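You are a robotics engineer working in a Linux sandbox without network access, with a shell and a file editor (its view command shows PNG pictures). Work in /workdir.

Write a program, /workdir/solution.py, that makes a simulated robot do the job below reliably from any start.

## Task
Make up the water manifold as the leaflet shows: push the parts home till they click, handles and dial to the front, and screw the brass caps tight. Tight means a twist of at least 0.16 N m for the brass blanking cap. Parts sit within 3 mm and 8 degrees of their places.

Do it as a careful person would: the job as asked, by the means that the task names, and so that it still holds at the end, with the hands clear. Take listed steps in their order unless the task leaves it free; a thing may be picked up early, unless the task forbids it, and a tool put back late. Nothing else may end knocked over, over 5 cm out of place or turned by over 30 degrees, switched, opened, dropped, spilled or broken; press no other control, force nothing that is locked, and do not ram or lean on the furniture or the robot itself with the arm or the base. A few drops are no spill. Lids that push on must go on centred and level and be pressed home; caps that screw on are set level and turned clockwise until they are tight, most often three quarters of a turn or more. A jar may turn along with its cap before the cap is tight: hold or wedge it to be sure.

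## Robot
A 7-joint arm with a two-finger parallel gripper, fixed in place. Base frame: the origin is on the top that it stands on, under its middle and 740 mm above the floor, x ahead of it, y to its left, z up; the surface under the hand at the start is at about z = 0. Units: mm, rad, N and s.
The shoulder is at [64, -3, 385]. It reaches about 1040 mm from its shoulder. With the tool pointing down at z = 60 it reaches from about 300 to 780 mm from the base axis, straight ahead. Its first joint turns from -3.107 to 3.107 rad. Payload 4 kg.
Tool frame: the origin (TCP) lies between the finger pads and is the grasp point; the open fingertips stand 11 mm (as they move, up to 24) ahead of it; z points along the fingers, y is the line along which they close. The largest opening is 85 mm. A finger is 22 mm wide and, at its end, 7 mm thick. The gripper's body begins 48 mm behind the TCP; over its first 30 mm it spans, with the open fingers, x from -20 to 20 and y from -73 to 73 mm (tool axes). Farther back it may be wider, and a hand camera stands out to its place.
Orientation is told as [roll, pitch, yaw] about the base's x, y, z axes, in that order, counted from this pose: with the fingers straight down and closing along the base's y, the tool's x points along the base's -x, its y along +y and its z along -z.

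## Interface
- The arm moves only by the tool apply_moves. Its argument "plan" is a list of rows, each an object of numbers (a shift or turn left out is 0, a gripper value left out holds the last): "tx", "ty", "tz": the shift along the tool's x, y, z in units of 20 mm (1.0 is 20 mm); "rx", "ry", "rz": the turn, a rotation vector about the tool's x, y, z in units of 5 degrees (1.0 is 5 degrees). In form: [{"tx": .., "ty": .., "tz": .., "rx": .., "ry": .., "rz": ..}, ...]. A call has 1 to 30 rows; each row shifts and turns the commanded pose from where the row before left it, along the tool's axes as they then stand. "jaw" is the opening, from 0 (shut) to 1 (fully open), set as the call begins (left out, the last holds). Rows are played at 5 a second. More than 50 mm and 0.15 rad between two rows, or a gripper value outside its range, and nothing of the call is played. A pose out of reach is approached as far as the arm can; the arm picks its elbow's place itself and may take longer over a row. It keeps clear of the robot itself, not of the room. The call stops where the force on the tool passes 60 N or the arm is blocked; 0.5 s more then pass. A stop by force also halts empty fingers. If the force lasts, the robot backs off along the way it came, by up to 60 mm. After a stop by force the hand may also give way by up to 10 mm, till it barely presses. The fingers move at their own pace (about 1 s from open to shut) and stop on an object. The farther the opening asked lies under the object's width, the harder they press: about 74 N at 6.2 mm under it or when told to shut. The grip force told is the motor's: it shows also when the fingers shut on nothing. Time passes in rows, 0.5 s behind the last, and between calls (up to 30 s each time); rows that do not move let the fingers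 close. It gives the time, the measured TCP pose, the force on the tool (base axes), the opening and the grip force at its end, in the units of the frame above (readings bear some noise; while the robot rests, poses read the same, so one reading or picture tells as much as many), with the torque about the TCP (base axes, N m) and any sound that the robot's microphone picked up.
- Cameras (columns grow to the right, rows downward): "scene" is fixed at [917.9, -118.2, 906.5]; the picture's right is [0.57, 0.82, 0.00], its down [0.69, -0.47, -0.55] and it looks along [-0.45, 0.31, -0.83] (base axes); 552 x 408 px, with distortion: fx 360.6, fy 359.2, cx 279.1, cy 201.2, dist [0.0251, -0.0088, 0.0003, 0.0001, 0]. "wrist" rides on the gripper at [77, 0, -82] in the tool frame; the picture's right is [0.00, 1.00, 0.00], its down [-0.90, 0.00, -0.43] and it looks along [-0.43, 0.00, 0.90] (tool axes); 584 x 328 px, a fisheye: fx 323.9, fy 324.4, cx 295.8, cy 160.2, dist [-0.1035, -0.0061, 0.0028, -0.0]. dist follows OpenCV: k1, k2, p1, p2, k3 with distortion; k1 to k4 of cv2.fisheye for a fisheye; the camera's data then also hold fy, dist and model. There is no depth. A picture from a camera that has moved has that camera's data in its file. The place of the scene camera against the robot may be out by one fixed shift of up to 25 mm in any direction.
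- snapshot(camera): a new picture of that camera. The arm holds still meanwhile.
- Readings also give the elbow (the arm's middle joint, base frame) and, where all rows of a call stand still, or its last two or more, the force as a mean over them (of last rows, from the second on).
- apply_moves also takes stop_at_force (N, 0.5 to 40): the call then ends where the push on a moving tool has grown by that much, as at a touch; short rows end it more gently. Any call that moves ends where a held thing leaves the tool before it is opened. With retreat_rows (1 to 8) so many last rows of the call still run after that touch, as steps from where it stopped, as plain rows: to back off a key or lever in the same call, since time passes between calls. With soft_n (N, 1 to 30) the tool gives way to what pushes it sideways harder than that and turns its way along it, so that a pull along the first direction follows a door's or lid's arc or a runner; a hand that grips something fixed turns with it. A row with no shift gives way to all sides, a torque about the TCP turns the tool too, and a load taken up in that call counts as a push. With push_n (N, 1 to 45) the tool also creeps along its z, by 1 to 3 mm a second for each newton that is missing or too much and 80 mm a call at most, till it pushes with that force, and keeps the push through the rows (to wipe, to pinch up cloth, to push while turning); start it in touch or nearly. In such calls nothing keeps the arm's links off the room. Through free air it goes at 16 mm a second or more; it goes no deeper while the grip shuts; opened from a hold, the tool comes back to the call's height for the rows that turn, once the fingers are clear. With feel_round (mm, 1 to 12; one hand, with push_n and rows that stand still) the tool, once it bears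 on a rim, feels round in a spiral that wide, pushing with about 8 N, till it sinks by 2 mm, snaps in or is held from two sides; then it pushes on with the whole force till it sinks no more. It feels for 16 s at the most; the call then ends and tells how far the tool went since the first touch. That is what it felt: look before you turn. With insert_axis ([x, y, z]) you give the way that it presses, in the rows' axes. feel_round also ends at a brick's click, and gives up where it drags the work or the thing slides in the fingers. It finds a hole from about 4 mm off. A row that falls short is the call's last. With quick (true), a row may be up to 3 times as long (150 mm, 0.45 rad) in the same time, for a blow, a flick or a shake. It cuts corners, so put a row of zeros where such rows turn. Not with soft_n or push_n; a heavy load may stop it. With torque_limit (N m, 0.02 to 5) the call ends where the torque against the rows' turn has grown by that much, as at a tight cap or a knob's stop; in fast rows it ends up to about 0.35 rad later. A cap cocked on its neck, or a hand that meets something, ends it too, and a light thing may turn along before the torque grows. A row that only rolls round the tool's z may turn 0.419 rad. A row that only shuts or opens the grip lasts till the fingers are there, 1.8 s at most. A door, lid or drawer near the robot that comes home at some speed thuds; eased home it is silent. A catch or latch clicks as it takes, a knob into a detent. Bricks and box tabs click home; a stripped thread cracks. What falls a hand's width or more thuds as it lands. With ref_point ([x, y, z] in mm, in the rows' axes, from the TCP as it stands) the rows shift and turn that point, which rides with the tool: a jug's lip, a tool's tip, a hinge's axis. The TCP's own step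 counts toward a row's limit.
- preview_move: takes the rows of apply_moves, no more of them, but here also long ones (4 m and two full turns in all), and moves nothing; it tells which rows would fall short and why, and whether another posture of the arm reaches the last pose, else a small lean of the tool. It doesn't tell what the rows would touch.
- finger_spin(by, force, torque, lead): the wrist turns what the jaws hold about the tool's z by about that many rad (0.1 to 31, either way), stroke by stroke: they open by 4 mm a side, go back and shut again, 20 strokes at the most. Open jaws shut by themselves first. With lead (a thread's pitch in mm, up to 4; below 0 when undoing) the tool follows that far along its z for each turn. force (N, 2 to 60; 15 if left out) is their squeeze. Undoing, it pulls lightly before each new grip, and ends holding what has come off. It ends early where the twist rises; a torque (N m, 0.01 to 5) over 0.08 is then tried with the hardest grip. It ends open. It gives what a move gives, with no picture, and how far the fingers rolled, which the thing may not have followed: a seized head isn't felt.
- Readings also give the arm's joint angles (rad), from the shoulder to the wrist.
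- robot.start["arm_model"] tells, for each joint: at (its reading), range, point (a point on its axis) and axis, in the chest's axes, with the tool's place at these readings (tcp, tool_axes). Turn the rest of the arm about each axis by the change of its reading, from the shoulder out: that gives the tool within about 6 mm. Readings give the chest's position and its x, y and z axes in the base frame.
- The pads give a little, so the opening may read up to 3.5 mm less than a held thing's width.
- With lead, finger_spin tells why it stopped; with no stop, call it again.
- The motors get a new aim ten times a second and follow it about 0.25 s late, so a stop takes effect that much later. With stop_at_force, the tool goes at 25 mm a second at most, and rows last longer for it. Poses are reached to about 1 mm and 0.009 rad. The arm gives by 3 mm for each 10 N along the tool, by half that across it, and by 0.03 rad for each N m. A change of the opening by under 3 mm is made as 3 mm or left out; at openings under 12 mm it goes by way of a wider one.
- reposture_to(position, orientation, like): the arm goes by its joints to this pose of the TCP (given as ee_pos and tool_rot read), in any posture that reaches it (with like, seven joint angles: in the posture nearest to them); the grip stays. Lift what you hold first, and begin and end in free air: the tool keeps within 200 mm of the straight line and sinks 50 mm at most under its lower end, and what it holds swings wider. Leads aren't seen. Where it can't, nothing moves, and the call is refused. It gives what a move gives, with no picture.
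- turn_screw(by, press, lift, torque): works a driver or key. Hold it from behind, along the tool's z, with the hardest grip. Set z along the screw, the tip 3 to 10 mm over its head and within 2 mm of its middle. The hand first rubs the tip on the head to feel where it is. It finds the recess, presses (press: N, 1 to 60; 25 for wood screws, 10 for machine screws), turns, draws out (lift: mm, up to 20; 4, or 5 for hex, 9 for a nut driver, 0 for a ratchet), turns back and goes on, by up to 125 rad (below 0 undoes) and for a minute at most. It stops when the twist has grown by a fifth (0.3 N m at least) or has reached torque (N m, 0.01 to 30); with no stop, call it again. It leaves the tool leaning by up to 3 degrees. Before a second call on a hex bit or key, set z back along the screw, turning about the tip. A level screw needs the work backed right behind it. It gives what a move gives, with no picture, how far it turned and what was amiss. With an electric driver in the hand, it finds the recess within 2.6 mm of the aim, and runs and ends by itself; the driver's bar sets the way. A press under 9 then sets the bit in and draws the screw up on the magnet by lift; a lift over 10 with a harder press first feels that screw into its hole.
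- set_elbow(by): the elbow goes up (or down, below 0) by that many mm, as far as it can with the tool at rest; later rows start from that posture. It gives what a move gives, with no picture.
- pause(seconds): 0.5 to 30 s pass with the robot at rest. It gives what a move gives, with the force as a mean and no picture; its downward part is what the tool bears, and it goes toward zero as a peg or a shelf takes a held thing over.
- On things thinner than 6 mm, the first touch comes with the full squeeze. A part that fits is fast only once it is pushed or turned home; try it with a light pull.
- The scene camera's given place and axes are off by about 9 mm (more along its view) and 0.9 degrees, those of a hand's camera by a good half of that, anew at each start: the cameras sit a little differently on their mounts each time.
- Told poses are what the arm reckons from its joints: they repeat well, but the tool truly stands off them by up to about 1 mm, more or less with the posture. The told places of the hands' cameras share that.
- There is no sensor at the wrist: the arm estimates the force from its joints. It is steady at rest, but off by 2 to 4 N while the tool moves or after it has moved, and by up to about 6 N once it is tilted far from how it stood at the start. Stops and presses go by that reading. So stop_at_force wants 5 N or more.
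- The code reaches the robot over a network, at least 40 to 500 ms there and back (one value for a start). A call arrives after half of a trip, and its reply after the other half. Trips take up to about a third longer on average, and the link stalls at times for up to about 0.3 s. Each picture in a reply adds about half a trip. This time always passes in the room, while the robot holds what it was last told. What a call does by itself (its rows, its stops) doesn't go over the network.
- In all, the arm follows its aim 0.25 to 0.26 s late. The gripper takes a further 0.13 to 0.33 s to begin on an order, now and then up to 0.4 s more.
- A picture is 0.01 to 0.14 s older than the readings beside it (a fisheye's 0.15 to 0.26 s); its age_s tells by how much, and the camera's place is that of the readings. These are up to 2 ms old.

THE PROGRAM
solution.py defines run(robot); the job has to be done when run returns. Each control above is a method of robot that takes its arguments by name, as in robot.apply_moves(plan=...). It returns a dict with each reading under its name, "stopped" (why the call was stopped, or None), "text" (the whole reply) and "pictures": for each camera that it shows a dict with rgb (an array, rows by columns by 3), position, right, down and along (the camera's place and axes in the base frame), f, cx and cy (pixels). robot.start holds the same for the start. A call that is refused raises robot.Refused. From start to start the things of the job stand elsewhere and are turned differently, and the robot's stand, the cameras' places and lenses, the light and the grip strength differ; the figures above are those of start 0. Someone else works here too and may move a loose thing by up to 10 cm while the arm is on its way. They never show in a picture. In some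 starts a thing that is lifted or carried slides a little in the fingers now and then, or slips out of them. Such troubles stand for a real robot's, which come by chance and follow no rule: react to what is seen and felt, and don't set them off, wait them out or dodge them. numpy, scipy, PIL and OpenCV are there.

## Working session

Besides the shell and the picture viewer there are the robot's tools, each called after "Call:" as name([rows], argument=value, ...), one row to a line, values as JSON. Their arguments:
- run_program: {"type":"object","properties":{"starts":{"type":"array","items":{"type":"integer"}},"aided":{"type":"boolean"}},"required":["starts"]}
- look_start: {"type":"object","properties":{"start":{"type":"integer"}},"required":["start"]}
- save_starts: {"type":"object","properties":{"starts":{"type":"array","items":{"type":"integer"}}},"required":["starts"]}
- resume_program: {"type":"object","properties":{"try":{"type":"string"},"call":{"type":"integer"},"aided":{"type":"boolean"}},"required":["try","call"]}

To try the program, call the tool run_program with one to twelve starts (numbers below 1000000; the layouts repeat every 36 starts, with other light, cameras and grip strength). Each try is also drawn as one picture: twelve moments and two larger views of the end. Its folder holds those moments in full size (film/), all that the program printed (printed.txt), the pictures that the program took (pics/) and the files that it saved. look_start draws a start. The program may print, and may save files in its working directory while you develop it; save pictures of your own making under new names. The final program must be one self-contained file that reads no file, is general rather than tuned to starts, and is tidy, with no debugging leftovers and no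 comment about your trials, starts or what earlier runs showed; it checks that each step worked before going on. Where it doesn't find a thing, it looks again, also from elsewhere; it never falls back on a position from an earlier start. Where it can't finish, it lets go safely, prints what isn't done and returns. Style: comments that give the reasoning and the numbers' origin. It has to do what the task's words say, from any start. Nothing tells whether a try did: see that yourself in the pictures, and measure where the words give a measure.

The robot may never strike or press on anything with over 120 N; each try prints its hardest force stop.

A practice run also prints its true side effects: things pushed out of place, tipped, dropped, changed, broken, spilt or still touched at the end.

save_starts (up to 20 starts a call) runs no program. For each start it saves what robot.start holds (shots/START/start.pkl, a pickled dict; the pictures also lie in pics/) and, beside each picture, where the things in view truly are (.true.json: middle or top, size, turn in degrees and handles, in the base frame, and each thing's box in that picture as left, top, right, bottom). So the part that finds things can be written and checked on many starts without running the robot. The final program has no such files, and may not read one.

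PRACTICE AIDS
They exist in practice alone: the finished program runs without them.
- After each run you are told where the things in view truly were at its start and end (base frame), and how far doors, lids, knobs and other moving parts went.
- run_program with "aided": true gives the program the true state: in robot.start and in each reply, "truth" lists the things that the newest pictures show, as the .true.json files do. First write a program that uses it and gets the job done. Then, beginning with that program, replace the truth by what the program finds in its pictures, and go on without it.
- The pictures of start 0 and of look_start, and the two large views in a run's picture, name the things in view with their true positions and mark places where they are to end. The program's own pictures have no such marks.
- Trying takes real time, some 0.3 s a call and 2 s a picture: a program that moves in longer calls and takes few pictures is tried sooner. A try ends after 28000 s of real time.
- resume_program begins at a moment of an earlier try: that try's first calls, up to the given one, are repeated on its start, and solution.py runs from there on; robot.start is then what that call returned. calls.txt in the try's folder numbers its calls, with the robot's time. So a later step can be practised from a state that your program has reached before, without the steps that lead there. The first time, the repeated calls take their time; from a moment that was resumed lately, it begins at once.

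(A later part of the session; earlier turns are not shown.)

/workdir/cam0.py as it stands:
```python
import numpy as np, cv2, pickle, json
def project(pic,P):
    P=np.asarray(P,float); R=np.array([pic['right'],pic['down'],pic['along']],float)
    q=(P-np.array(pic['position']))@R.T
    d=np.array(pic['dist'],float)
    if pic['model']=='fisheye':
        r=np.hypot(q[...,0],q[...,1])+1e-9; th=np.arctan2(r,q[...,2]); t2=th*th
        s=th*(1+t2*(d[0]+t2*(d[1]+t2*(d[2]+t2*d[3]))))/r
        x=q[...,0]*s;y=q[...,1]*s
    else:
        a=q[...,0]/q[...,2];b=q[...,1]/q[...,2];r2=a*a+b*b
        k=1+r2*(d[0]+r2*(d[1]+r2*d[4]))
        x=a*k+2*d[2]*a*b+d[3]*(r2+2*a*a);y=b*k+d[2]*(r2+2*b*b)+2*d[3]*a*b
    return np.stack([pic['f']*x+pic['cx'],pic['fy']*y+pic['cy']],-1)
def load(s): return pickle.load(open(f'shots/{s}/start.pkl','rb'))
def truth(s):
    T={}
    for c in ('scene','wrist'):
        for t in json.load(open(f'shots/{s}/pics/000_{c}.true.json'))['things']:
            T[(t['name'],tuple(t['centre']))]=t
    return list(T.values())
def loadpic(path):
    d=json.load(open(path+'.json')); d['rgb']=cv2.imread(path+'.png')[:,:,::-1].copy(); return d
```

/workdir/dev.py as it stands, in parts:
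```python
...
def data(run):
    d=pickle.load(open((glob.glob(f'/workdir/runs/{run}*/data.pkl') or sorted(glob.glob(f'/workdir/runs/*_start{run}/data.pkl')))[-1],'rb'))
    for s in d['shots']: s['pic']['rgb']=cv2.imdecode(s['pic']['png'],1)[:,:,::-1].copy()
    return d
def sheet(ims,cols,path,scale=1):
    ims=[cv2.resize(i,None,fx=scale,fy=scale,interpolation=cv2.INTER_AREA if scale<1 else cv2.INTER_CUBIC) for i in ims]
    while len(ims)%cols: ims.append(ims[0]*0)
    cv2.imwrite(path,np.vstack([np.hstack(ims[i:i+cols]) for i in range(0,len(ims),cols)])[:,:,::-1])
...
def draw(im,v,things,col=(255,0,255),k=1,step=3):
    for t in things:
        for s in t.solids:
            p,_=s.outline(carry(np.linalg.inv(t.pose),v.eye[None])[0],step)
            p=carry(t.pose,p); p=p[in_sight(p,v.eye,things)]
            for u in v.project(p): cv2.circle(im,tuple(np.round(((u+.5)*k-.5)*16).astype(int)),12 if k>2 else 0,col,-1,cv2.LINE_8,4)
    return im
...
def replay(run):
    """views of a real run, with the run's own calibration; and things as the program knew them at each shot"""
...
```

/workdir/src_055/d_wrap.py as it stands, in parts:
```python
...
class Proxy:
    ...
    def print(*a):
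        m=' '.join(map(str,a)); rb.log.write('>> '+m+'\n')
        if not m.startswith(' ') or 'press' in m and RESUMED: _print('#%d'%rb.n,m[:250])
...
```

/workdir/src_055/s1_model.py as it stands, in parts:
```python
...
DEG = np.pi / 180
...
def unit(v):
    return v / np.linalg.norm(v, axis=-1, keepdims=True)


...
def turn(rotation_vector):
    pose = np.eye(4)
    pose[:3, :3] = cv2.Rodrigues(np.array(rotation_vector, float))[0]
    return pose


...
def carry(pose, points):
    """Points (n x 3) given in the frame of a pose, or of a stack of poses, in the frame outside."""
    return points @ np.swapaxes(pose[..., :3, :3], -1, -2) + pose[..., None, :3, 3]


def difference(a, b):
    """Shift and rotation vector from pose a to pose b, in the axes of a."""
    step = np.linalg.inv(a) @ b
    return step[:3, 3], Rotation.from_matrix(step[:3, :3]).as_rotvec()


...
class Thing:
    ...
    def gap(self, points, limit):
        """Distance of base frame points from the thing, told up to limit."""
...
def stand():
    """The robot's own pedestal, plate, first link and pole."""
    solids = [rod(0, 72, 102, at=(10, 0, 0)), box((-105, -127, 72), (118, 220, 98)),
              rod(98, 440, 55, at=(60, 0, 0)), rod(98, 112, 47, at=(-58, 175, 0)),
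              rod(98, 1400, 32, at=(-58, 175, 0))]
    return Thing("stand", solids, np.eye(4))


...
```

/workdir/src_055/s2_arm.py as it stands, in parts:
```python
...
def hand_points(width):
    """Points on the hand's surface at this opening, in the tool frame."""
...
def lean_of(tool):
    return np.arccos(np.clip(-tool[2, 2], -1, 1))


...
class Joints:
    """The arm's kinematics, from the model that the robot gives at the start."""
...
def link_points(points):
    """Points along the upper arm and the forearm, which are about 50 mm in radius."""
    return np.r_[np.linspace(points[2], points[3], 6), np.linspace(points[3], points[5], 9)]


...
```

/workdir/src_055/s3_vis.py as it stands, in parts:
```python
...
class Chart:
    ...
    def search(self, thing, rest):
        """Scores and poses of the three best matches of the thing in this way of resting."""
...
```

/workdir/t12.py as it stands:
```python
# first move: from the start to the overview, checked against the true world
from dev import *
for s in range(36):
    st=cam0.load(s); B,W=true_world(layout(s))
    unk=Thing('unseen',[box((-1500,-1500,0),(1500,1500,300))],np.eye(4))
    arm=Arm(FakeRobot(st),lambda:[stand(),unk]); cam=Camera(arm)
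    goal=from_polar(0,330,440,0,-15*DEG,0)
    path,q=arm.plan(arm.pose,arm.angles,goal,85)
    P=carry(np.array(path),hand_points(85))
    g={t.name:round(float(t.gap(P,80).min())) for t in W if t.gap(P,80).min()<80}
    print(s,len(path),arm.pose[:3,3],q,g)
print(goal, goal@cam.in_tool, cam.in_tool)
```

```bash
cd /workdir && export OMP_NUM_THREADS=1 OPENBLAS_NUM_THREADS=1; head -5 runs/055_start113/calls.txt | cut -c1-300; cat > t11.py <<'E'
from dev import *
import re,ast
rows=[]
for d in sorted(glob.glob('runs/055_*')):
    st=pickle.load(open(d+'/data.pkl','rb'))['start']; J=Joints(st); q=np.array(st['joint angles'])
    for line in open(d+'/log.txt'):
        if 'swing refused' in line:
            a,b=[np.array(ast.literal_eval(x)) for x in re.findall(r'\[[^\]]*\]',line)[:2]]; rows.append((0,d[-3:],J,a,b,b)); continue
        m=re.search(r' q=(\[[^\]]*\])',line)
        if not m: continue
        q1=np.array(ast.literal_eval(m.group(1)))
        if 'reposture_to' in line:
            like=np.array(ast.literal_eval(re.search(r"'like': (\[[^\]]*\])",line).group(1))); rows.append((1,d[-3:],J,q,like,q1))
        q=q1
S=stand()
out=[]
for ok,n,J,a,b,e in rows:
    if np.abs(b-a)[:6].max()<0.15: continue
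    T,P,_=map(np.array,zip(*map(J.forward,np.linspace(a,b,25)))); w=T[:,:3,3]
    u=unit(w[-1]-w[0]); r=w-w[0]; stray=np.linalg.norm(r-np.outer(np.clip(r@u,0,r[-1]@u),u),axis=1).max()
    stray2=np.linalg.norm(w-np.linspace(w[0],w[-1],25),axis=1).max()
    sag=w[[0,-1],2].min()-w[:,2].min()
    g=S.gap(carry(T,hand_points(40)),150).min(-1)
    lean=np.array([lean_of(t) for t in T])/DEG
    out.append((ok,n,stray,stray2,sag,w[:,2].min(),g.min(),np.abs(b-a).max(),np.abs(e-b).max(),lean.max(),a,b,e))
pickle.dump(out,open('/tmp/sw.pkl','wb'))
for o in out:
    if not o[0]: print(o[1],np.round(o[2:10],1),o[10],o[11])
A=np.array([o[2:10] for o in out if o[0]]); print(len(A)); print(np.percentile(A,[0,1,5,50,95,99,100],axis=0))
print('accepted, ended far from like')
for o in out:
    if o[0] and o[8]>0.25: print(o[1],np.round(o[2:10],1),o[10],o[11],o[12])
E
python t11.py
```

```text
1 1.0 s apply_moves
2 9.3 s reposture_to
3 10.6 s pause
4 10.9 s snapshot
5 13.6 s reposture_to
107 [ 93.7 125.1   0.   61.3 150.    2.1   0.   20.8] [ 0.54  0.88 -0.32  2.03 -1.57 -0.28  2.09] [0.81 0.87 0.   1.78 0.55 0.65 0.14]
109 [109.4 153.8  11.7  64.5  19.8   4.6   0.   57.6] [ 0.22  1.26 -1.05  2.12  1.21  1.37  2.54] [ 1.41  1.02  0.7   1.91 -0.32  0.75 -2.04]
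109 [130.1 145.1   0.   62.6 150.    2.    0.   38.5] [-1.4   0.98 -0.    2.14  1.48 -0.67 -0.71] [-1.83  0.65 -0.69  2.1  -0.57  0.48  1.14]
109 [224.2 248.3  39.8 184.9 150.    3.    0.   39.8] [-1.3   0.53  0.04  2.12  2.07 -0.79 -1.54] [-1.22  0.48  0.    2.06 -0.89  0.87  1.25]
113 [ 75.2  77.    0.  365.1 150.    1.    0.   28.2] [ 0.03  0.04  0.04  1.53 -0.    1.08  0.01] [-1.01 -0.19  0.    2.27  0.14  0.63 -0.29]
113 [ 35.9  40.4   0.  141.1 144.9   1.4   0.   44.8] [-1.62  1.02  0.03  1.44 -0.13  1.46 -0.09] [-1.67 -0.33  0.    2.25 -0.07  0.78  0.15]
113 [ 65.8  66.8   0.   76.  150.    1.6   0.   20.8] [-1.65  0.83 -0.29  2.11 -1.61 -0.44  1.34] [-1.16  0.76  0.35  2.1  -0.02  0.21 -0.31]
113 [182.1 190.3   0.   96.8 150.    2.2   0.   24.7] [-1.68  0.79 -0.39  2.08 -1.91 -0.54  1.68] [-1.21  0.67  0.    1.9   0.3   0.85 -0.39]
113 [ 63.   98.7   0.   74.6 150.    2.2   0.   34.2] [-1.85  0.81 -1.06  1.84 -2.41 -1.01  2.27] [-1.6   0.87  0.    2.24 -0.51 -0.5   0.03]
113 [100.  164.2   2.6  73.3  49.3   2.2   0.   55.1] [-1.49  0.77  0.34  2.35  1.58 -0.44  0.8 ] [-2.46  0.66 -0.69  2.35 -0.62  0.83  2.55]
116 [ 60.7  61.4   2.9  52.7 150.    1.    0.   34.9] [-0.42  0.97  0.06  2.09 -1.19 -0.53  0.1 ] [-0.73  0.7   0.    1.92 -0.4   0.52 -0.88]
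t82 [114.  114.3   6.2 385.4  67.8   1.6   0.   25.6] [ 1.   -0.26 -0.05  2.14  0.11  1.11 -0.92] [-0.64 -0.21  0.    2.18  0.42  1.37 -2.09]
t82 [ 39.3  40.2   0.  183.4  28.1   5.5   0.   66.2] [-1.54  0.93 -0.39  2.36 -0.61  0.75  2.83] [-0.78  1.01  0.71  2.42 -1.    1.43 -2.65]
t87 [ 43.6  51.6  21.6  55.4 150.    1.7   0.   30.3] [-0.18  0.94 -0.09  1.78 -1.11  0.47  2.23] [-0.    0.95 -0.35  1.93 -1.64 -0.78  0.53]
t87 [140.1 170.6   0.   61.8 150.    2.    0.   26.7] [-0.2   0.9   0.02  2.04  1.71 -0.47 -0.91] [ 0.08  0.65  0.    1.82 -0.28  0.86  0.88]
t87 [ 86.6 119.4   2.3  58.6 150.    1.8   0.   34. ] [-0.28  0.96 -0.03  2.    1.37 -0.51 -0.39] [ 0.06  0.82  0.    1.8  -0.38  0.52  1.3 ]
t89 [ 78.6  94.5   9.4  67.6 149.4   1.3   0.   40.2] [ 1.02  0.98 -0.23  2.23 -1.37 -0.9  -0.02] [ 0.5   0.64  0.    2.05 -0.25  0.38 -1.3 ]
t92 [ 60.1  80.6   3.9 157.5  21.    4.8   0.   54. ] [ 0.08  0.91  1.05  2.24 -0.68  1.19 -2.4 ] [-1.04  0.82 -0.7   2.07  0.31  0.99  2.45]
t92 [ 63.7 158.6   0.   59.  150.    2.3   0.   45.2] [ 0.69  1.12  0.05  1.63 -1.56 -0.65  0.55] [ 0.15  0.72  0.    1.86  0.78  0.54 -1.76]
t93 [130.8 130.9   3.3 387.4 106.3   1.8   0.   25.7] [ 1.12 -0.21  0.01  2.11  0.14  1.1  -0.99] [-0.67 -0.21  0.    2.18  0.48  1.22 -1.76]
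t93 [51.3 54.3  0.  57.9 88.6  2.6  0.  54.9] [-1.36  1.    0.02  1.84  0.    0.91  0.03] [-1.4   0.79 -0.69  2.37 -0.59  0.69  2.59]
t99 [  6.7   7.2   0.  237.2 135.9   0.5   0.   11.8] [ 1.4   0.29  0.4   2.18 -0.18  0.7  -0.52] [ 1.26  0.14  0.    2.23  0.28  0.68 -0.92]
t99 [ 96.4 145.7  30.5 159.9 150.    3.3   0.   33.4] [ 0.52  0.48 -0.04  2.31 -1.24  0.46 -0.78] [ 1.19  0.45  0.35  2.37  1.28 -0.5   2.53]
t99 [35.8 37.9  0.  58.6 91.4  2.1  0.  50.4] [-0.42  1.08 -0.    1.64 -0.13  1.11 -0.09] [-0.84  0.93 -1.05  2.26  0.07  0.86  2.05]
1303
[[  0.24   0.49   0.    17.64   0.38   0.15   0.01   0.23]
 [  0.62   1.16   0.    36.17  24.25   0.21   0.02   2.38]
 [  1.39   2.01   0.    52.9   60.31   0.28   0.03   4.2 ]
 [ 14.07  16.88   0.   170.88 150.     0.83   0.05  26.26]
 [ 86.28  94.01  16.85 284.32 150.     2.37   0.1   51.48]
 [144.12 152.13  26.06 391.39 150.     3.55   0.14  65.72]
 [165.03 171.1   36.12 510.8  150.     4.94   0.43  73.95]]
accepted, ended far from like
t74 [  4.4   8.2   0.2 279.3  92.4   1.5   0.4   9.4] [ 0.6  0.1 -0.   2.2 -0.2  0.9 -0.3] [ 1.23 -0.02  0.    2.37  0.23  0.78  1.18] [ 0.8 -0.  -0.4  2.4  0.2  0.8  1.2]
t74 [ 24.9  26.    3.8 260.1  92.4   1.    0.3  24.6] [ 0.2  0.2 -0.   2.3 -0.5  0.9  0.9] [ 1.23 -0.02  0.    2.37  0.23  0.78  1.18] [ 0.9 -0.  -0.3  2.4  0.2  0.8  1.2]
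t74 [ 30.2  33.6   9.9 264.1  49.9   0.9   0.3  19. ] [ 0.3  0.1 -0.   2.3 -0.4  0.9  1.4] [ 1.16  0.02 -0.35  2.4   0.42  0.83  1.49] [ 0.9  0.  -0.6  2.4  0.4  0.8  1.5]
t99 [ 19.5  19.6   4.2 260.1 103.5   0.9   0.3  24.6] [ 0.3  0.2 -0.   2.3 -0.5  0.9  0.9] [ 1.1  -0.03  0.    2.39  0.09  0.68  1.82] [ 0.8 -0.  -0.2  2.4  0.1  0.7  1.8]
```

```bash
cd /workdir && export OMP_NUM_THREADS=1 OPENBLAS_NUM_THREADS=1; python - <<'E'
import pickle,numpy as np
np.set_printoptions(precision=1,suppress=True,linewidth=200)
out=pickle.load(open('/tmp/sw.pkl','rb'))
f=[o for o in out if o[0] and o[10][5]*o[11][5]<0]
print(len(f))
for o in sorted(f,key=lambda o:-abs(o[10][4]-o[11][4]))[:22]: print(o[1],np.round(o[2:10],1),o[10],o[11])
print('big q5 change')
for o in sorted([o for o in out if o[0]],key=lambda o:-abs(o[10][4]-o[11][4]))[:10]: print(o[1],np.round(o[2:10],1),o[10],o[11])
print('swivelled targets')
for o in sorted([o for o in out if o[0] and abs(o[11][2])>0.6],key=lambda o:-o[7])[:12]: print(o[1],np.round(o[2:10],1),o[10],o[11])
E
python - <<'E'
import pickle,numpy as np
st=pickle.load(open('/workdir/runs/055_start113/data.pkl','rb'))['start']; print(st['arm_model'])
E
```

```text
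74
t89 [133.9 144.8  33.5  89.5  72.3   3.2   0.1  28.3] [ 0.7  0.7 -0.   2.3 -1.4  0.5  2.8] [ 0.8  0.7  0.   2.3  1.8 -0.5 -0.3]
t87 [108.9 111.6   0.   78.3 150.    2.9   0.   27.3] [ 0.5  0.9  0.4  2.  -2.4 -0.2  1.1] [ 0.5  0.8  0.4  1.9  0.4  0.5 -1.8]
109 [132.7 153.6  18.4  89.8  99.6   2.8   0.   27. ] [-1.5  0.6  0.   2.4  1.9 -0.5 -0.2] [-1.6  0.7  0.   2.3 -0.9  0.5 -0.3]
t87 [120.1 122.8   8.5  28.9 150.    2.6   0.   26.2] [ 0.   0.9  0.3  2.1 -1.4  0.4  1.2] [-0.4  0.9  0.   2.2  1.2 -0.4 -0.7]
109 [119.2 165.5   5.2 122.7  81.4   2.5   0.1  29.5] [ 1.3  0.5  0.4  2.4  0.7  0.5 -2.3] [ 1.   0.7 -0.4  2.4 -1.8 -0.7  0.1]
t92 [150.2 152.2   0.   89.8 150.    2.4   0.   45.5] [ 0.5  0.8  0.   1.7  0.8  0.3 -1.4] [ 0.8  1.   0.   1.7 -1.6 -0.7  0.5]
113 [125.7 125.7   0.  127.5 145.1   2.4   0.1  25.5] [-1.8  0.1  0.   2.4 -0.7  0.4  1.4] [-2.   0.7  0.   2.4  1.7 -0.4 -0.2]
t89 [128.8 128.8  21.2 211.1 150.    2.4   0.   47.1] [ 0.7  0.6 -0.   2.  -1.7 -0.6  1.4] [ 1.2  0.7  0.7  2.   0.6  0.3 -1. ]
t93 [ 51.7  77.7   0.  122.5 150.    2.5   0.1  25.5] [-0.5  0.4  0.   2.4 -1.2  0.1  2.2] [-1.6  0.7  0.   2.3  1.1 -0.4 -0.3]
t89 [153.2 157.9  19.9  79.4  83.1   2.2   0.1  22.4] [ 0.8  0.7 -0.   2.3  1.8 -0.4 -0.4] [ 1.   0.8  0.   1.9 -0.4  0.7  1. ]
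t87 [107.7 161.8  14.7 187.5 150.    2.2   0.   45.6] [-0.3  0.4 -0.   2.3  1.6 -0.7 -1.4] [ 0.2  0.4  0.   2.3 -0.6  0.6  0.8]
t82 [ 61.4 136.7   0.5 126.9 148.6   2.1   0.1  25.5] [-0.4  0.5 -0.   2.3 -0.3  0.6  1.2] [-1.6  0.7  0.   2.3  1.8 -0.5 -0.5]
109 [153.3 157.2  11.3  92.6 107.8   2.1   0.1  28.6] [ 1.   0.7 -0.3  2.4 -1.8 -0.7  0.1] [0.8 0.7 0.  2.2 0.3 0.5 0.1]
t87 [113.6 118.3  14.5 107.2 150.    2.3   0.1  33.9] [ 0.   0.8 -0.3  2.  -1.6 -0.6  0.7] [ 0.5  0.8  0.4  1.9  0.5  0.3 -1.6]
t87 [142.2 142.7   5.5 224.8 150.    2.    0.   35.3] [ 0.5  0.5  0.   2.1 -1.4 -0.2  1.4] [ 0.7  0.6  0.   1.7  0.6  0.9 -0.4]
t86 [126.2 130.8   6.1  90.1 150.    2.    0.1  37.7] [-1.2  0.9 -0.   2.   1.5 -0.6 -0.3] [-1.4  0.8 -0.3  1.8 -0.4  0.4  1.7]
116 [106.1 108.1  22.7  80.9 150.    2.1   0.1  32.5] [-0.6  0.8 -0.   1.9  1.1  0.4 -2. ] [-0.6  0.8  0.   2.2 -0.8 -0.5  0.1]
t87 [ 80.7  81.9   2.2 103.9 150.    3.8   0.   28.3] [-0.3  0.7 -0.   2.  -1.3  0.3  2.1] [-0.2  0.8  0.   2.2  0.6 -0.4 -1.7]
t82 [ 77.8 107.3  20.1  78.9 122.9   1.8   0.   41. ] [-1.7  0.9  0.   2.3  1.8 -0.7 -0.4] [-0.7  0.6  0.   2.3 -0.   0.3 -0.9]
t82 [118.  123.8   1.6  93.1 150.    1.8   0.1  25.9] [ 0.4  0.7 -0.   2.1  1.6 -0.3 -0.9] [ 0.6  0.9  0.   1.6 -0.2  0.7 -0.9]
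109 [ 56.2  73.   22.  105.5  95.    1.7   0.1  26.1] [-2.   0.8 -0.7  2.4  0.2  0.2  1.4] [-1.6  0.6  0.   2.4  1.9 -0.5 -0.2]
t82 [ 89.1 105.5   0.  127.4 150.    1.7   0.1  25.5] [ 0.2  0.2 -0.   2.3 -0.1  0.4  0.1] [-0.6  0.7  0.   2.4  1.6 -0.4 -0.2]
big q5 change
t89 [133.9 144.8  33.5  89.5  72.3   3.2   0.1  28.3] [ 0.7  0.7 -0.   2.3 -1.4  0.5  2.8] [ 0.8  0.7  0.   2.3  1.8 -0.5 -0.3]
t87 [108.9 111.6   0.   78.3 150.    2.9   0.   27.3] [ 0.5  0.9  0.4  2.  -2.4 -0.2  1.1] [ 0.5  0.8  0.4  1.9  0.4  0.5 -1.8]
109 [132.7 153.6  18.4  89.8  99.6   2.8   0.   27. ] [-1.5  0.6  0.   2.4  1.9 -0.5 -0.2] [-1.6  0.7  0.   2.3 -0.9  0.5 -0.3]
109 [111.8 126.1  14.2  85.5 150.    2.7   0.1  28.1] [-1.5  0.8  0.   2.1 -1.7  0.4 -0.5] [-0.9  0.7  0.   2.   1.   0.5 -2.3]
t87 [120.1 122.8   8.5  28.9 150.    2.6   0.   26.2] [ 0.   0.9  0.3  2.1 -1.4  0.4  1.2] [-0.4  0.9  0.   2.2  1.2 -0.4 -0.7]
109 [119.2 165.5   5.2 122.7  81.4   2.5   0.1  29.5] [ 1.3  0.5  0.4  2.4  0.7  0.5 -2.3] [ 1.   0.7 -0.4  2.4 -1.8 -0.7  0.1]
t92 [150.2 152.2   0.   89.8 150.    2.4   0.   45.5] [ 0.5  0.8  0.   1.7  0.8  0.3 -1.4] [ 0.8  1.   0.   1.7 -1.6 -0.7  0.5]
113 [125.7 125.7   0.  127.5 145.1   2.4   0.1  25.5] [-1.8  0.1  0.   2.4 -0.7  0.4  1.4] [-2.   0.7  0.   2.4  1.7 -0.4 -0.2]
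t89 [128.8 128.8  21.2 211.1 150.    2.4   0.   47.1] [ 0.7  0.6 -0.   2.  -1.7 -0.6  1.4] [ 1.2  0.7  0.7  2.   0.6  0.3 -1. ]
t93 [ 51.7  77.7   0.  122.5 150.    2.5   0.1  25.5] [-0.5  0.4  0.   2.4 -1.2  0.1  2.2] [-1.6  0.7  0.   2.3  1.1 -0.4 -0.3]
swivelled targets
t87 [ 60.8  81.1  30.1  60.3 140.2   4.1   0.1  45. ] [ 0.5  0.6  0.   2.2  0.7  0.5 -1.9] [-1.4  1.2 -0.7  2.2 -0.   0.4  2.2]
116 [ 18.7  19.4   4.7 259.3 150.    3.8   0.    9.2] [-0.5  0.4  0.   1.8 -0.1  0.8 -1.4] [-0.8  0.7 -0.7  1.5  0.5  1.1  2.4]
t99 [148.1 152.5   8.6 114.7  86.8   3.5   0.1  25.5] [ 1.2  0.1 -0.1  2.3  0.1  0.7  1.7] [-2.3  1.1 -1.1  2.3  1.2  0.5  0.5]
116 [25.6 31.4 20.  95.7 71.1  3.1  0.1 45. ] [-1.   0.6 -0.   2.4 -0.2  0.3  0.7] [ 0.2  1.   0.7  1.9 -0.2  1.1 -2.4]
t99 [ 97.4 100.6   0.  123.1  85.5   3.    0.   25.4] [ 1.2  0.2 -0.   2.3  0.2  0.7  1.9] [-1.8  0.8 -0.7  2.3  0.3  0.4  1.8]
109 [ 54.5  62.7   1.5 104.6  39.1   2.8   0.1  38.2] [ 0.7  0.7  0.   2.3  0.3  0.5 -0.4] [ 0.2  1.2 -1.   2.2  1.1  1.3  2.4]
t87 [ 56.   57.    6.7  47.6 150.    2.7   0.1  70. ] [-0.2  1.2 -0.   1.  -0.1  1.2 -0.3] [-0.7  1.1 -0.7  1.8 -0.5  1.   2.4]
t89 [128.8 128.8  21.2 211.1 150.    2.4   0.   47.1] [ 0.7  0.6 -0.   2.  -1.7 -0.6  1.4] [ 1.2  0.7  0.7  2.   0.6  0.3 -1. ]
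109 [  7.1  20.2   0.2 106.8 150.    2.2   0.1  20. ] [ 0.8  0.7 -0.   2.1  0.3  0.5  0.1] [-0.   0.8 -0.7  1.9  0.3  0.9  2.3]
t74 [ 65.   73.1   1.4 110.9  22.    2.2   0.1  26.5] [ 0.8  0.7 -0.3  2.3 -0.8  0.2  2.2] [ 0.4  1.  -1.1  2.3  1.4  0.4  0.1]
t82 [100.3 101.3  24.1  74.2 150.    1.9   0.   24.2] [-0.6  0.6 -0.   2.4  1.7 -0.4 -0.2] [-0.9  1.  -0.7  1.9  0.4  0.7  1.7]
107 [ 48.9  50.2   0.  104.8 150.    1.8   0.   36.8] [ 0.6  0.7  0.   2.2  1.2 -0.3 -0.6] [ 0.2  0.9 -0.7  2.4 -0.6 -0.6 -2.1]
{'at': [0.33406, 0.61366, 0.89884, 1.54409, -0.49986, 1.22766, -2.49547], 'range': [[-3.05433, 3.05433], [-2.19911, 2.19911], [-3.05433, 3.05433], [0.03491, 2.53073], [-3.05433, 3.05433], [-2.04204, 2.04204], [-3.05433, 3.05433]], 'point': [[60.0, 0.0, -128.3], [61.8, -5.1, 0.0], [178.3, 28.6, 172.0], [295.3, 73.4, 341.2], [454.5, -39.7, 268.1], [534.3, -99.6, 232.5], [534.4, -99.4, 65.0]], 'axis': [[0.0, 0.0, 1.0], [-0.3279, 0.9447, 0.0], [-0.544, -0.1888, -0.8175], [0.4003, 0.7979, -0.4507], [-0.7516, 0.5672, 0.3366], [0.6026, 0.7981, 0.0008], [-0.0004, -0.0007, 1.0]], 'slides': [False, False, False, False, False, False, False], 'tcp': [534.5, -99.3, -77.0], 'tool_axes': [[-1.0, 0.0007, -0.0004], [0.0007, 1.0, 0.0007], [0.0004, 0.0007, -1.0]]}
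```

```bash
cd /workdir && export OMP_NUM_THREADS=1 OPENBLAS_NUM_THREADS=1; cat > t11.py <<'E'
from dev import *
import re,ast
rows=[]
for d in sorted(glob.glob('runs/055_*')):
    st=pickle.load(open(d+'/data.pkl','rb'))['start']; J=Joints(st); q=np.array(st['joint angles']); shut=False;w=85
    for line in open(d+'/log.txt'):
        if "'jaw'" in line: shut="'jaw': 0.0}" in line
        if 'swing refused' in line:
            a,b=[np.array(ast.literal_eval(x)) for x in re.findall(r'\[[^\]]*\]',line)[:2]]; rows.append((0,d[-3:],J,a,b,shut and w>5)); continue
        m=re.search(r' q=(\[[^\]]*\])',line)
        if not m: continue
        w=float(re.search(r' w=(\S*)',line).group(1))
        q1=np.array(ast.literal_eval(m.group(1)))
        if 'reposture_to' in line:
            like=np.array(ast.literal_eval(re.search(r"'like': (\[[^\]]*\])",line).group(1))); rows.append((1,d[-3:],J,q,like,shut and w>5))
        q=q1
S=stand(); out=[]
for ok,n,J,a,b,held in rows:
    if np.abs(b-a)[:6].max()<0.15: continue
    T,P,_=map(np.array,zip(*map(J.forward,np.linspace(a,b,25)))); w=T[:,:3,3]
    low=carry(T,hand_points(40))[...,2].min(-1)
    L=np.array([link_points(p) for p in P]); pole=np.hypot(*(L[...,:2]-[-58,175]).transpose(2,0,1)).min()
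    out.append((ok,held,w[0,2],w[-1,2],w[:,2].min(),low.min(),np.linalg.norm(w[-1]-w[0]),np.abs(b-a).max(),abs(b-a)[4],abs(b-a)[6],pole,lean_of(T[0])/DEG,lean_of(T[-1])/DEG,max(map(lean_of,T))/DEG,n))
np.set_printoptions(precision=1,linewidth=200)
print('ok held z0 z1 zmin lowest dist dq dq5 dq7 pole lean0 lean1 leanmax')
for o in out:
    if not o[0]: print(np.array(o[:-1],float),o[-1])
print()
for o in sorted([o for o in out if o[0] and o[1] and o[7]>1],key=lambda o:-o[8])[:25]: print(np.array(o[:-1],float),o[-1])
print(sorted(round(o[10]) for o in out if o[0])[:20])
E
python t11.py
```

```text
ok held z0 z1 zmin lowest dist dq dq5 dq7 pole lean0 lean1 leanmax
[  0.    1.   61.3  86.3  61.3  33.5  71.    2.1   2.1   1.9 246.8  14.4  19.   20.8] 107
[  0.    1.   76.3  79.5  64.5  28.6  94.7   4.6   1.5   4.6 158.6  29.   29.1  57.6] 109
[  0.    1.   62.6 226.2  62.6  29.2 165.5   2.    2.    1.8 304.5  38.5  37.5  38.5] 109
[  0.    1.  224.7 250.1 184.9 160.2  53.7   3.    3.    2.8 304.8  37.5  36.5  39.8] 109
[  0.    0.  532.6 365.1 365.1 340.1 463.7   1.    0.1   0.3 131.7  28.2  25.4  28.2] 113
[  0.    0.  141.1 396.  141.1 117.2 261.3   1.4   0.1   0.2 132.1  44.8  25.5  44.8] 113
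[  0.    1.   76.   96.6  76.   47.6  28.9   1.7   1.6   1.7 342.2  17.1  14.6  20.8] 113
[  0.    1.   96.8 158.3  96.8  68.2 107.9   2.2   2.2   2.1 334.8  14.6  19.4  24.7] 113
[  0.    1.  209.7  74.6  74.6  49.6 303.2   2.2   1.9   2.2 324.9   5.1  30.2  34.2] 113
[  0.    1.   75.9 264.9  73.3  46.6 253.8   2.2   2.2   1.7 247.5  12.1  55.1  55.1] 113
[  0.    1.   55.6 130.9  52.7  24.4 125.9   1.1   0.8   1.  345.8  34.9  11.3  34.9] 116
[  0.    0.  391.7 395.  385.4 359.7 392.    1.6   0.3   1.2 134.4  10.9  25.6  25.6] t82
[  0.    1.  183.4 186.1 183.4 134.3   3.4   5.5   0.4   5.5 361.7  59.   59.6  66.2] t82
[  0.    1.   80.9  77.   55.4  29.8 126.    1.7   0.5   1.7 344.3  30.3  30.3  30.3] t87
[  0.    1.   61.8 175.5  61.8  32.  138.1   2.    2.    1.8 302.8  26.7  15.4  26.7] t87
[  0.    1.   60.9  95.4  58.6  29.1  76.6   1.8   1.8   1.7 325.1  34.   10.8  34. ] t87
[  0.    1.   77.  132.3  67.6  36.8  73.8   1.3   1.1   1.3 221.9  40.2   7.1  40.2] t89
[  0.    1.  161.5 163.3 157.5 121.2  48.8   4.8   1.    4.8 332.9  34.2  33.6  54. ] t92
[  0.    1.   59.  149.9  59.   35.1 278.5   2.3   2.3   2.3 278.6  45.2  23.   45.2] t92
[  0.    0.  390.7 395.1 387.4 362.2 445.3   1.8   0.3   0.8 133.   10.9  25.7  25.7] t93
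[  0.    1.   57.9 230.1  57.9  33.2 389.1   2.6   0.6   2.6 350.1  34.9  54.9  54.9] t93
[  0.    0.  237.2 273.5 237.2 214.6  36.5   0.5   0.5   0.4 154.6   0.2  11.8  11.8] t99
[  0.    1.  190.4 209.8 159.9 132.3 109.9   3.3   2.5   3.3 184.1  28.   33.   33.4] t99
[  0.    1.   58.6 230.6  58.6  34.2 313.5   2.1   0.2   2.1 379.8  39.7  50.   50.4] t99

[  1.    1.   66.8  60.1  59.3  29.8  38.9   2.1   1.8   2.1 263.6  30.9  14.5  31.1] 107
[  1.    1.   29.5 146.6  29.5   3.6 213.1   1.8   1.6   1.8 197.1  37.1  13.2  38.4] 107
[  1.    1.   26.4  66.2  26.4  -0.2 228.8   1.6   1.4   1.6 225.7  21.   22.9  22.9] t99
[  1.    1.   45.  111.3  45.   19.8 285.    1.4   1.3   0.4 347.6  18.9  44.1  44.1] t82
[  1.    1.  122.  276.2 119.7  93.5 268.2   1.3   1.3   1.1 224.8  14.1  60.   60. ] t89
[  1.    1.   36.  189.3  35.3   8.6 270.2   1.5   1.3   0.6 323.   43.1  23.4  43.1] t86
[  1.    1.   89.4 210.8  88.5  60.4 134.1   1.2   1.2   0.7 177.   16.5  35.9  35.9] 107
[  1.    1.  248.9 229.7 193.5 159.3 113.6   1.2   1.1   0.8 321.8  37.9  35.3  37.9] 109
[  1.    1.  114.5 104.4  97.6  66.  269.7   1.5   1.    1.5 362.5  18.1  32.   32. ] t82
[  1.    1.   32.5 213.1  32.5   6.3 233.6   1.2   0.9   1.2 166.1  25.8   8.9  29.6] t74
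[  1.    1.  101.2 209.8  86.   61.1 110.    1.2   0.9   0.8 267.1  13.7  11.6  14.2] t87
[  1.    1.   39.5 247.5  39.5  14.5 275.4   2.    0.8   2.  373.8  44.6  45.   45. ] 116
[  1.    1.   69.9 248.2  69.9  46.2 304.2   2.1   0.8   2.1 294.9  47.   45.   47. ] 109
[  1.    1.   50.2 122.1  50.2  24.2 165.    1.4   0.7   1.1 166.   32.5  13.   32.5] t74
[  1.    1.   57.9 187.5  57.9  32.7 215.    1.    0.6   0.4 246.8  42.   27.3  42. ] t99
[  1.    1.   47.7 254.7  47.7  22.1 422.6   1.4   0.6   0.8 275.4  31.1  30.   31.6] 116
[  1.    1.   92.3 276.9  92.3  66.6 272.4   1.6   0.6   1.6 292.9  36.   31.7  38.1] 109
[  1.    1.   50.2 248.9  50.2  24.3 289.1   1.8   0.6   0.8 166.   32.5  10.   32.5] t74
[  1.    1.   62.6 222.3  62.6  37.8 220.9   1.3   0.5   1.3 346.8  20.5  38.3  38.3] t86
[  1.    1.  187.7  72.6  72.6  48.1 468.2   1.6   0.5   1.6 314.3  13.8  15.   16.5] t87
[  1.    1.   85.3  84.4  75.4  41.  152.2   1.3   0.5   1.3 261.8  33.4  38.   38. ] t74
[  1.    1.   79.6 253.   79.6  53.6 265.7   1.1   0.5   1.1 106.1  31.2  33.9  33.9] t99
[  1.    1.   17.6  95.1  17.6  -6.4 181.4   1.1   0.4   1.1 349.9  46.7  33.   46.7] t89
[  1.    1.   54.3 215.2  47.6  15.9 340.    2.7   0.4   2.7 381.7  15.6  70.   70. ] t87
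[  1.    1.   71.4 227.1  71.4  36.8 172.4   1.6   0.4   1.6 200.1  32.6  70.   70. ] 109
[98, 106, 120, 123, 125, 127, 128, 128, 128, 131, 134, 136, 139, 143, 144, 147, 148, 151, 151, 153]
```

```bash
cd /workdir && export OMP_NUM_THREADS=1 OPENBLAS_NUM_THREADS=1; sed -n '1,/^S=stand/p' t11.py > t12.py; cat >> t12.py <<'E'
for ok,n,J,a,b,held in rows:
    if np.abs(b-a).max()<0.15 or not held: continue
    T,P,_=map(np.array,zip(*map(J.forward,np.linspace(a,b,25)))); 
    mv,sp=difference(T[0],T[-1]); K=np.linspace(0,1,25); Sl=np.array([T[0]@turn(sp*k) for k in K])
    dev=max(np.linalg.norm(difference(t,s)[1]) for t,s in zip(T,Sl))
    ang=lambda u,v: np.arccos(np.clip((u*v).sum(-1),-1,1))
    up=T[:,2,:3]
    devup=ang(up,Sl[:,2,:3]).max(); total=ang(up[0],up[-1]); over=ang(up,up[0]).max(); near=np.minimum(ang(up,up[0]),ang(up,up[-1])).max()
    detour=(ang(up,up[0])+ang(up,up[-1])-total).max()
    out.append((ok,dev/DEG,devup/DEG,total/DEG,over/DEG,near/DEG,detour/DEG,n))
np.set_printoptions(precision=1,linewidth=200)
print('ok dev devup total over near detour')
for o in out:
    if not o[0]: print(np.array(o[:-1],float),o[-1])
A=np.array([o[:-1] for o in out if o[0]],float); print(len(A)); print(np.sort(A,0)[-8:])
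E
python t12.py
```

```text
ok dev devup total over near detour
[ 0.  23.6 22.9 26.2 26.2 15.7 22.9] 107
[  0.  172.8  85.8   0.3  85.8  85.8 171.3] 109
[ 0.  25.7 23.1  4.5 22.2 22.2 41.9] 109
[ 0.  47.2 42.6  8.6 40.  40.  76.8] 109
[ 0.  12.4 11.9  5.   9.9  9.9 19.2] 113
[ 0.  35.6 34.9 22.1 27.9 27.9 48.7] 113
[ 0.  19.7 17.3 34.1 38.4 20.7 11.4] 113
[ 0.  30.2 29.5 49.7 49.7 27.3 17.6] 113
[ 0.  11.4 11.4 45.  45.  24.4  6. ] 116
[  0.  175.2 125.    4.3 125.  125.  245.6] t82
[ 0.   9.1  9.   0.2  8.9  8.9 17.7] t87
[ 0.  30.8 29.8 23.8 33.2 32.  40.9] t87
[ 0.  21.6 20.7 24.2 30.5 21.8 24.5] t87
[ 0.  16.8 16.7 45.6 46.6 27.2 12.8] t89
[  0.  178.3  87.8   0.5  88.1  87.5 175.1] t92
[ 0.  30.2 26.9 22.5 36.1 26.8 37.8] t92
[ 0.   8.7  8.1 89.7 89.7 58.4 27.9] t93
[  0.  179.8  45.3   6.   42.7  42.7  85.2] t99
[ 0.   8.4  8.4 89.7 89.7 60.2 34.4] t99
328
[[  1.   15.8  14.9  56.6  56.6  30.9  11.7]
 [  1.   20.5  19.5  60.1  60.1  31.   12. ]
 [  1.   20.6  19.6  60.3  60.3  31.9  12.9]
 [  1.   22.1  20.   64.5  64.5  32.6  13.3]
 [  1.   22.8  20.5  70.5  70.5  35.9  18.3]
 [  1.   23.4  21.9  85.6  85.6  54.4  19.3]
 [  1.   24.2  22.2  89.6  89.6  54.6  20.3]
 [  1.  180.   30.4  92.   92.   56.8  31.7]]
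```

```bash
cd /workdir && export OMP_NUM_THREADS=1 OPENBLAS_NUM_THREADS=1; grep -n snapshot runs/055_start86/log.txt | sed -n '28,40p' | tr '\n' ';'; grep snapshot runs/055_start92/log.txt | sed -n '38,48p' | tr '\n' ';'; grep snapshot runs/055_start87/log.txt | sed -n '36,46p' | tr '\n' ';'; cat > t13.py <<'E'
from dev import *
d,cam,views,world=replay('055_start86')
n=[i for i,s in enumerate(d['shots']) if 315<s['n']<333]; print(n)
for i in n: print(i,views[i].label,world(i)[11].middle if world(i)[11].pose is not None else None, views[i].eye)
ims=[draw(views[i].rgb.copy(),views[i],[t for t in world(i)[1:] if t.pose is not None]) for i in n[:4]]
d,cam,views,world=replay('055_start92')
ims+=[draw(views[i].rgb.copy(),views[i],[t for t in world(i)[1:] if t.pose is not None]) for i in (42,47)]
sheet(ims,2,'v/a.png',1.3)
E
python t13.py
```

```text
278:#260 snapshot 27 inspect/logged;282:#264 snapshot 28 pick/logged;303:#284 snapshot 29 looks_at_seat/logged;317:#296 snapshot 30 looks_at_seat/logged;334:#311 snapshot 31 looks_at_seat/logged;338:#314 snapshot 32 inspect/logged;342:#318 snapshot 33 find_parts/logged;345:#321 snapshot 34 inspect/logged;349:#325 snapshot 35 find_parts/logged;352:#328 snapshot 36 inspect/logged;356:#332 snapshot 37 find_parts/logged;360:#335 snapshot 38 inspect/logged;364:#339 snapshot 39 find_parts/logged;#370 snapshot 37 find_parts/logged;#373 snapshot 38 inspect/logged;#377 snapshot 39 pick/logged;#408 snapshot 40 inspect/logged;#413 snapshot 41 look_aslant/logged;#420 snapshot 42 pick/logged;#430 snapshot 43 inspect/logged;#433 snapshot 44 look_aslant/logged;#436 snapshot 45 inspect/logged;#439 snapshot 46 look_aslant/logged;#443 snapshot 47 pick/logged;#327 snapshot 35 inspect/logged;#334 snapshot 36 pick/logged;#354 snapshot 37 looks_at_seat/logged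;#366 snapshot 38 looks_at_seat/logged;#379 snapshot 39 looks_at_seat/logged;#382 snapshot 40 inspect/logged;#386 snapshot 41 pick/logged;#396 snapshot 42 inspect/logged;#399 snapshot 43 inspect/logged;#403 snapshot 44 pick/logged;#439 snapshot 45 inspect/logged;[33, 34, 35, 36, 37]
33 find_parts/logged None [ 222.48 -252.57  491.97]
34 inspect/logged [ 255.05 -137.05   13.5 ] [ 252.77 -137.51  223.77]
35 find_parts/logged None [ 222.58 -251.98  491.67]
36 inspect/logged [ 255.27 -137.05   13.5 ] [ 252.65 -136.44  223.46]
37 find_parts/logged None [ 221.61 -252.48  491.97]
```

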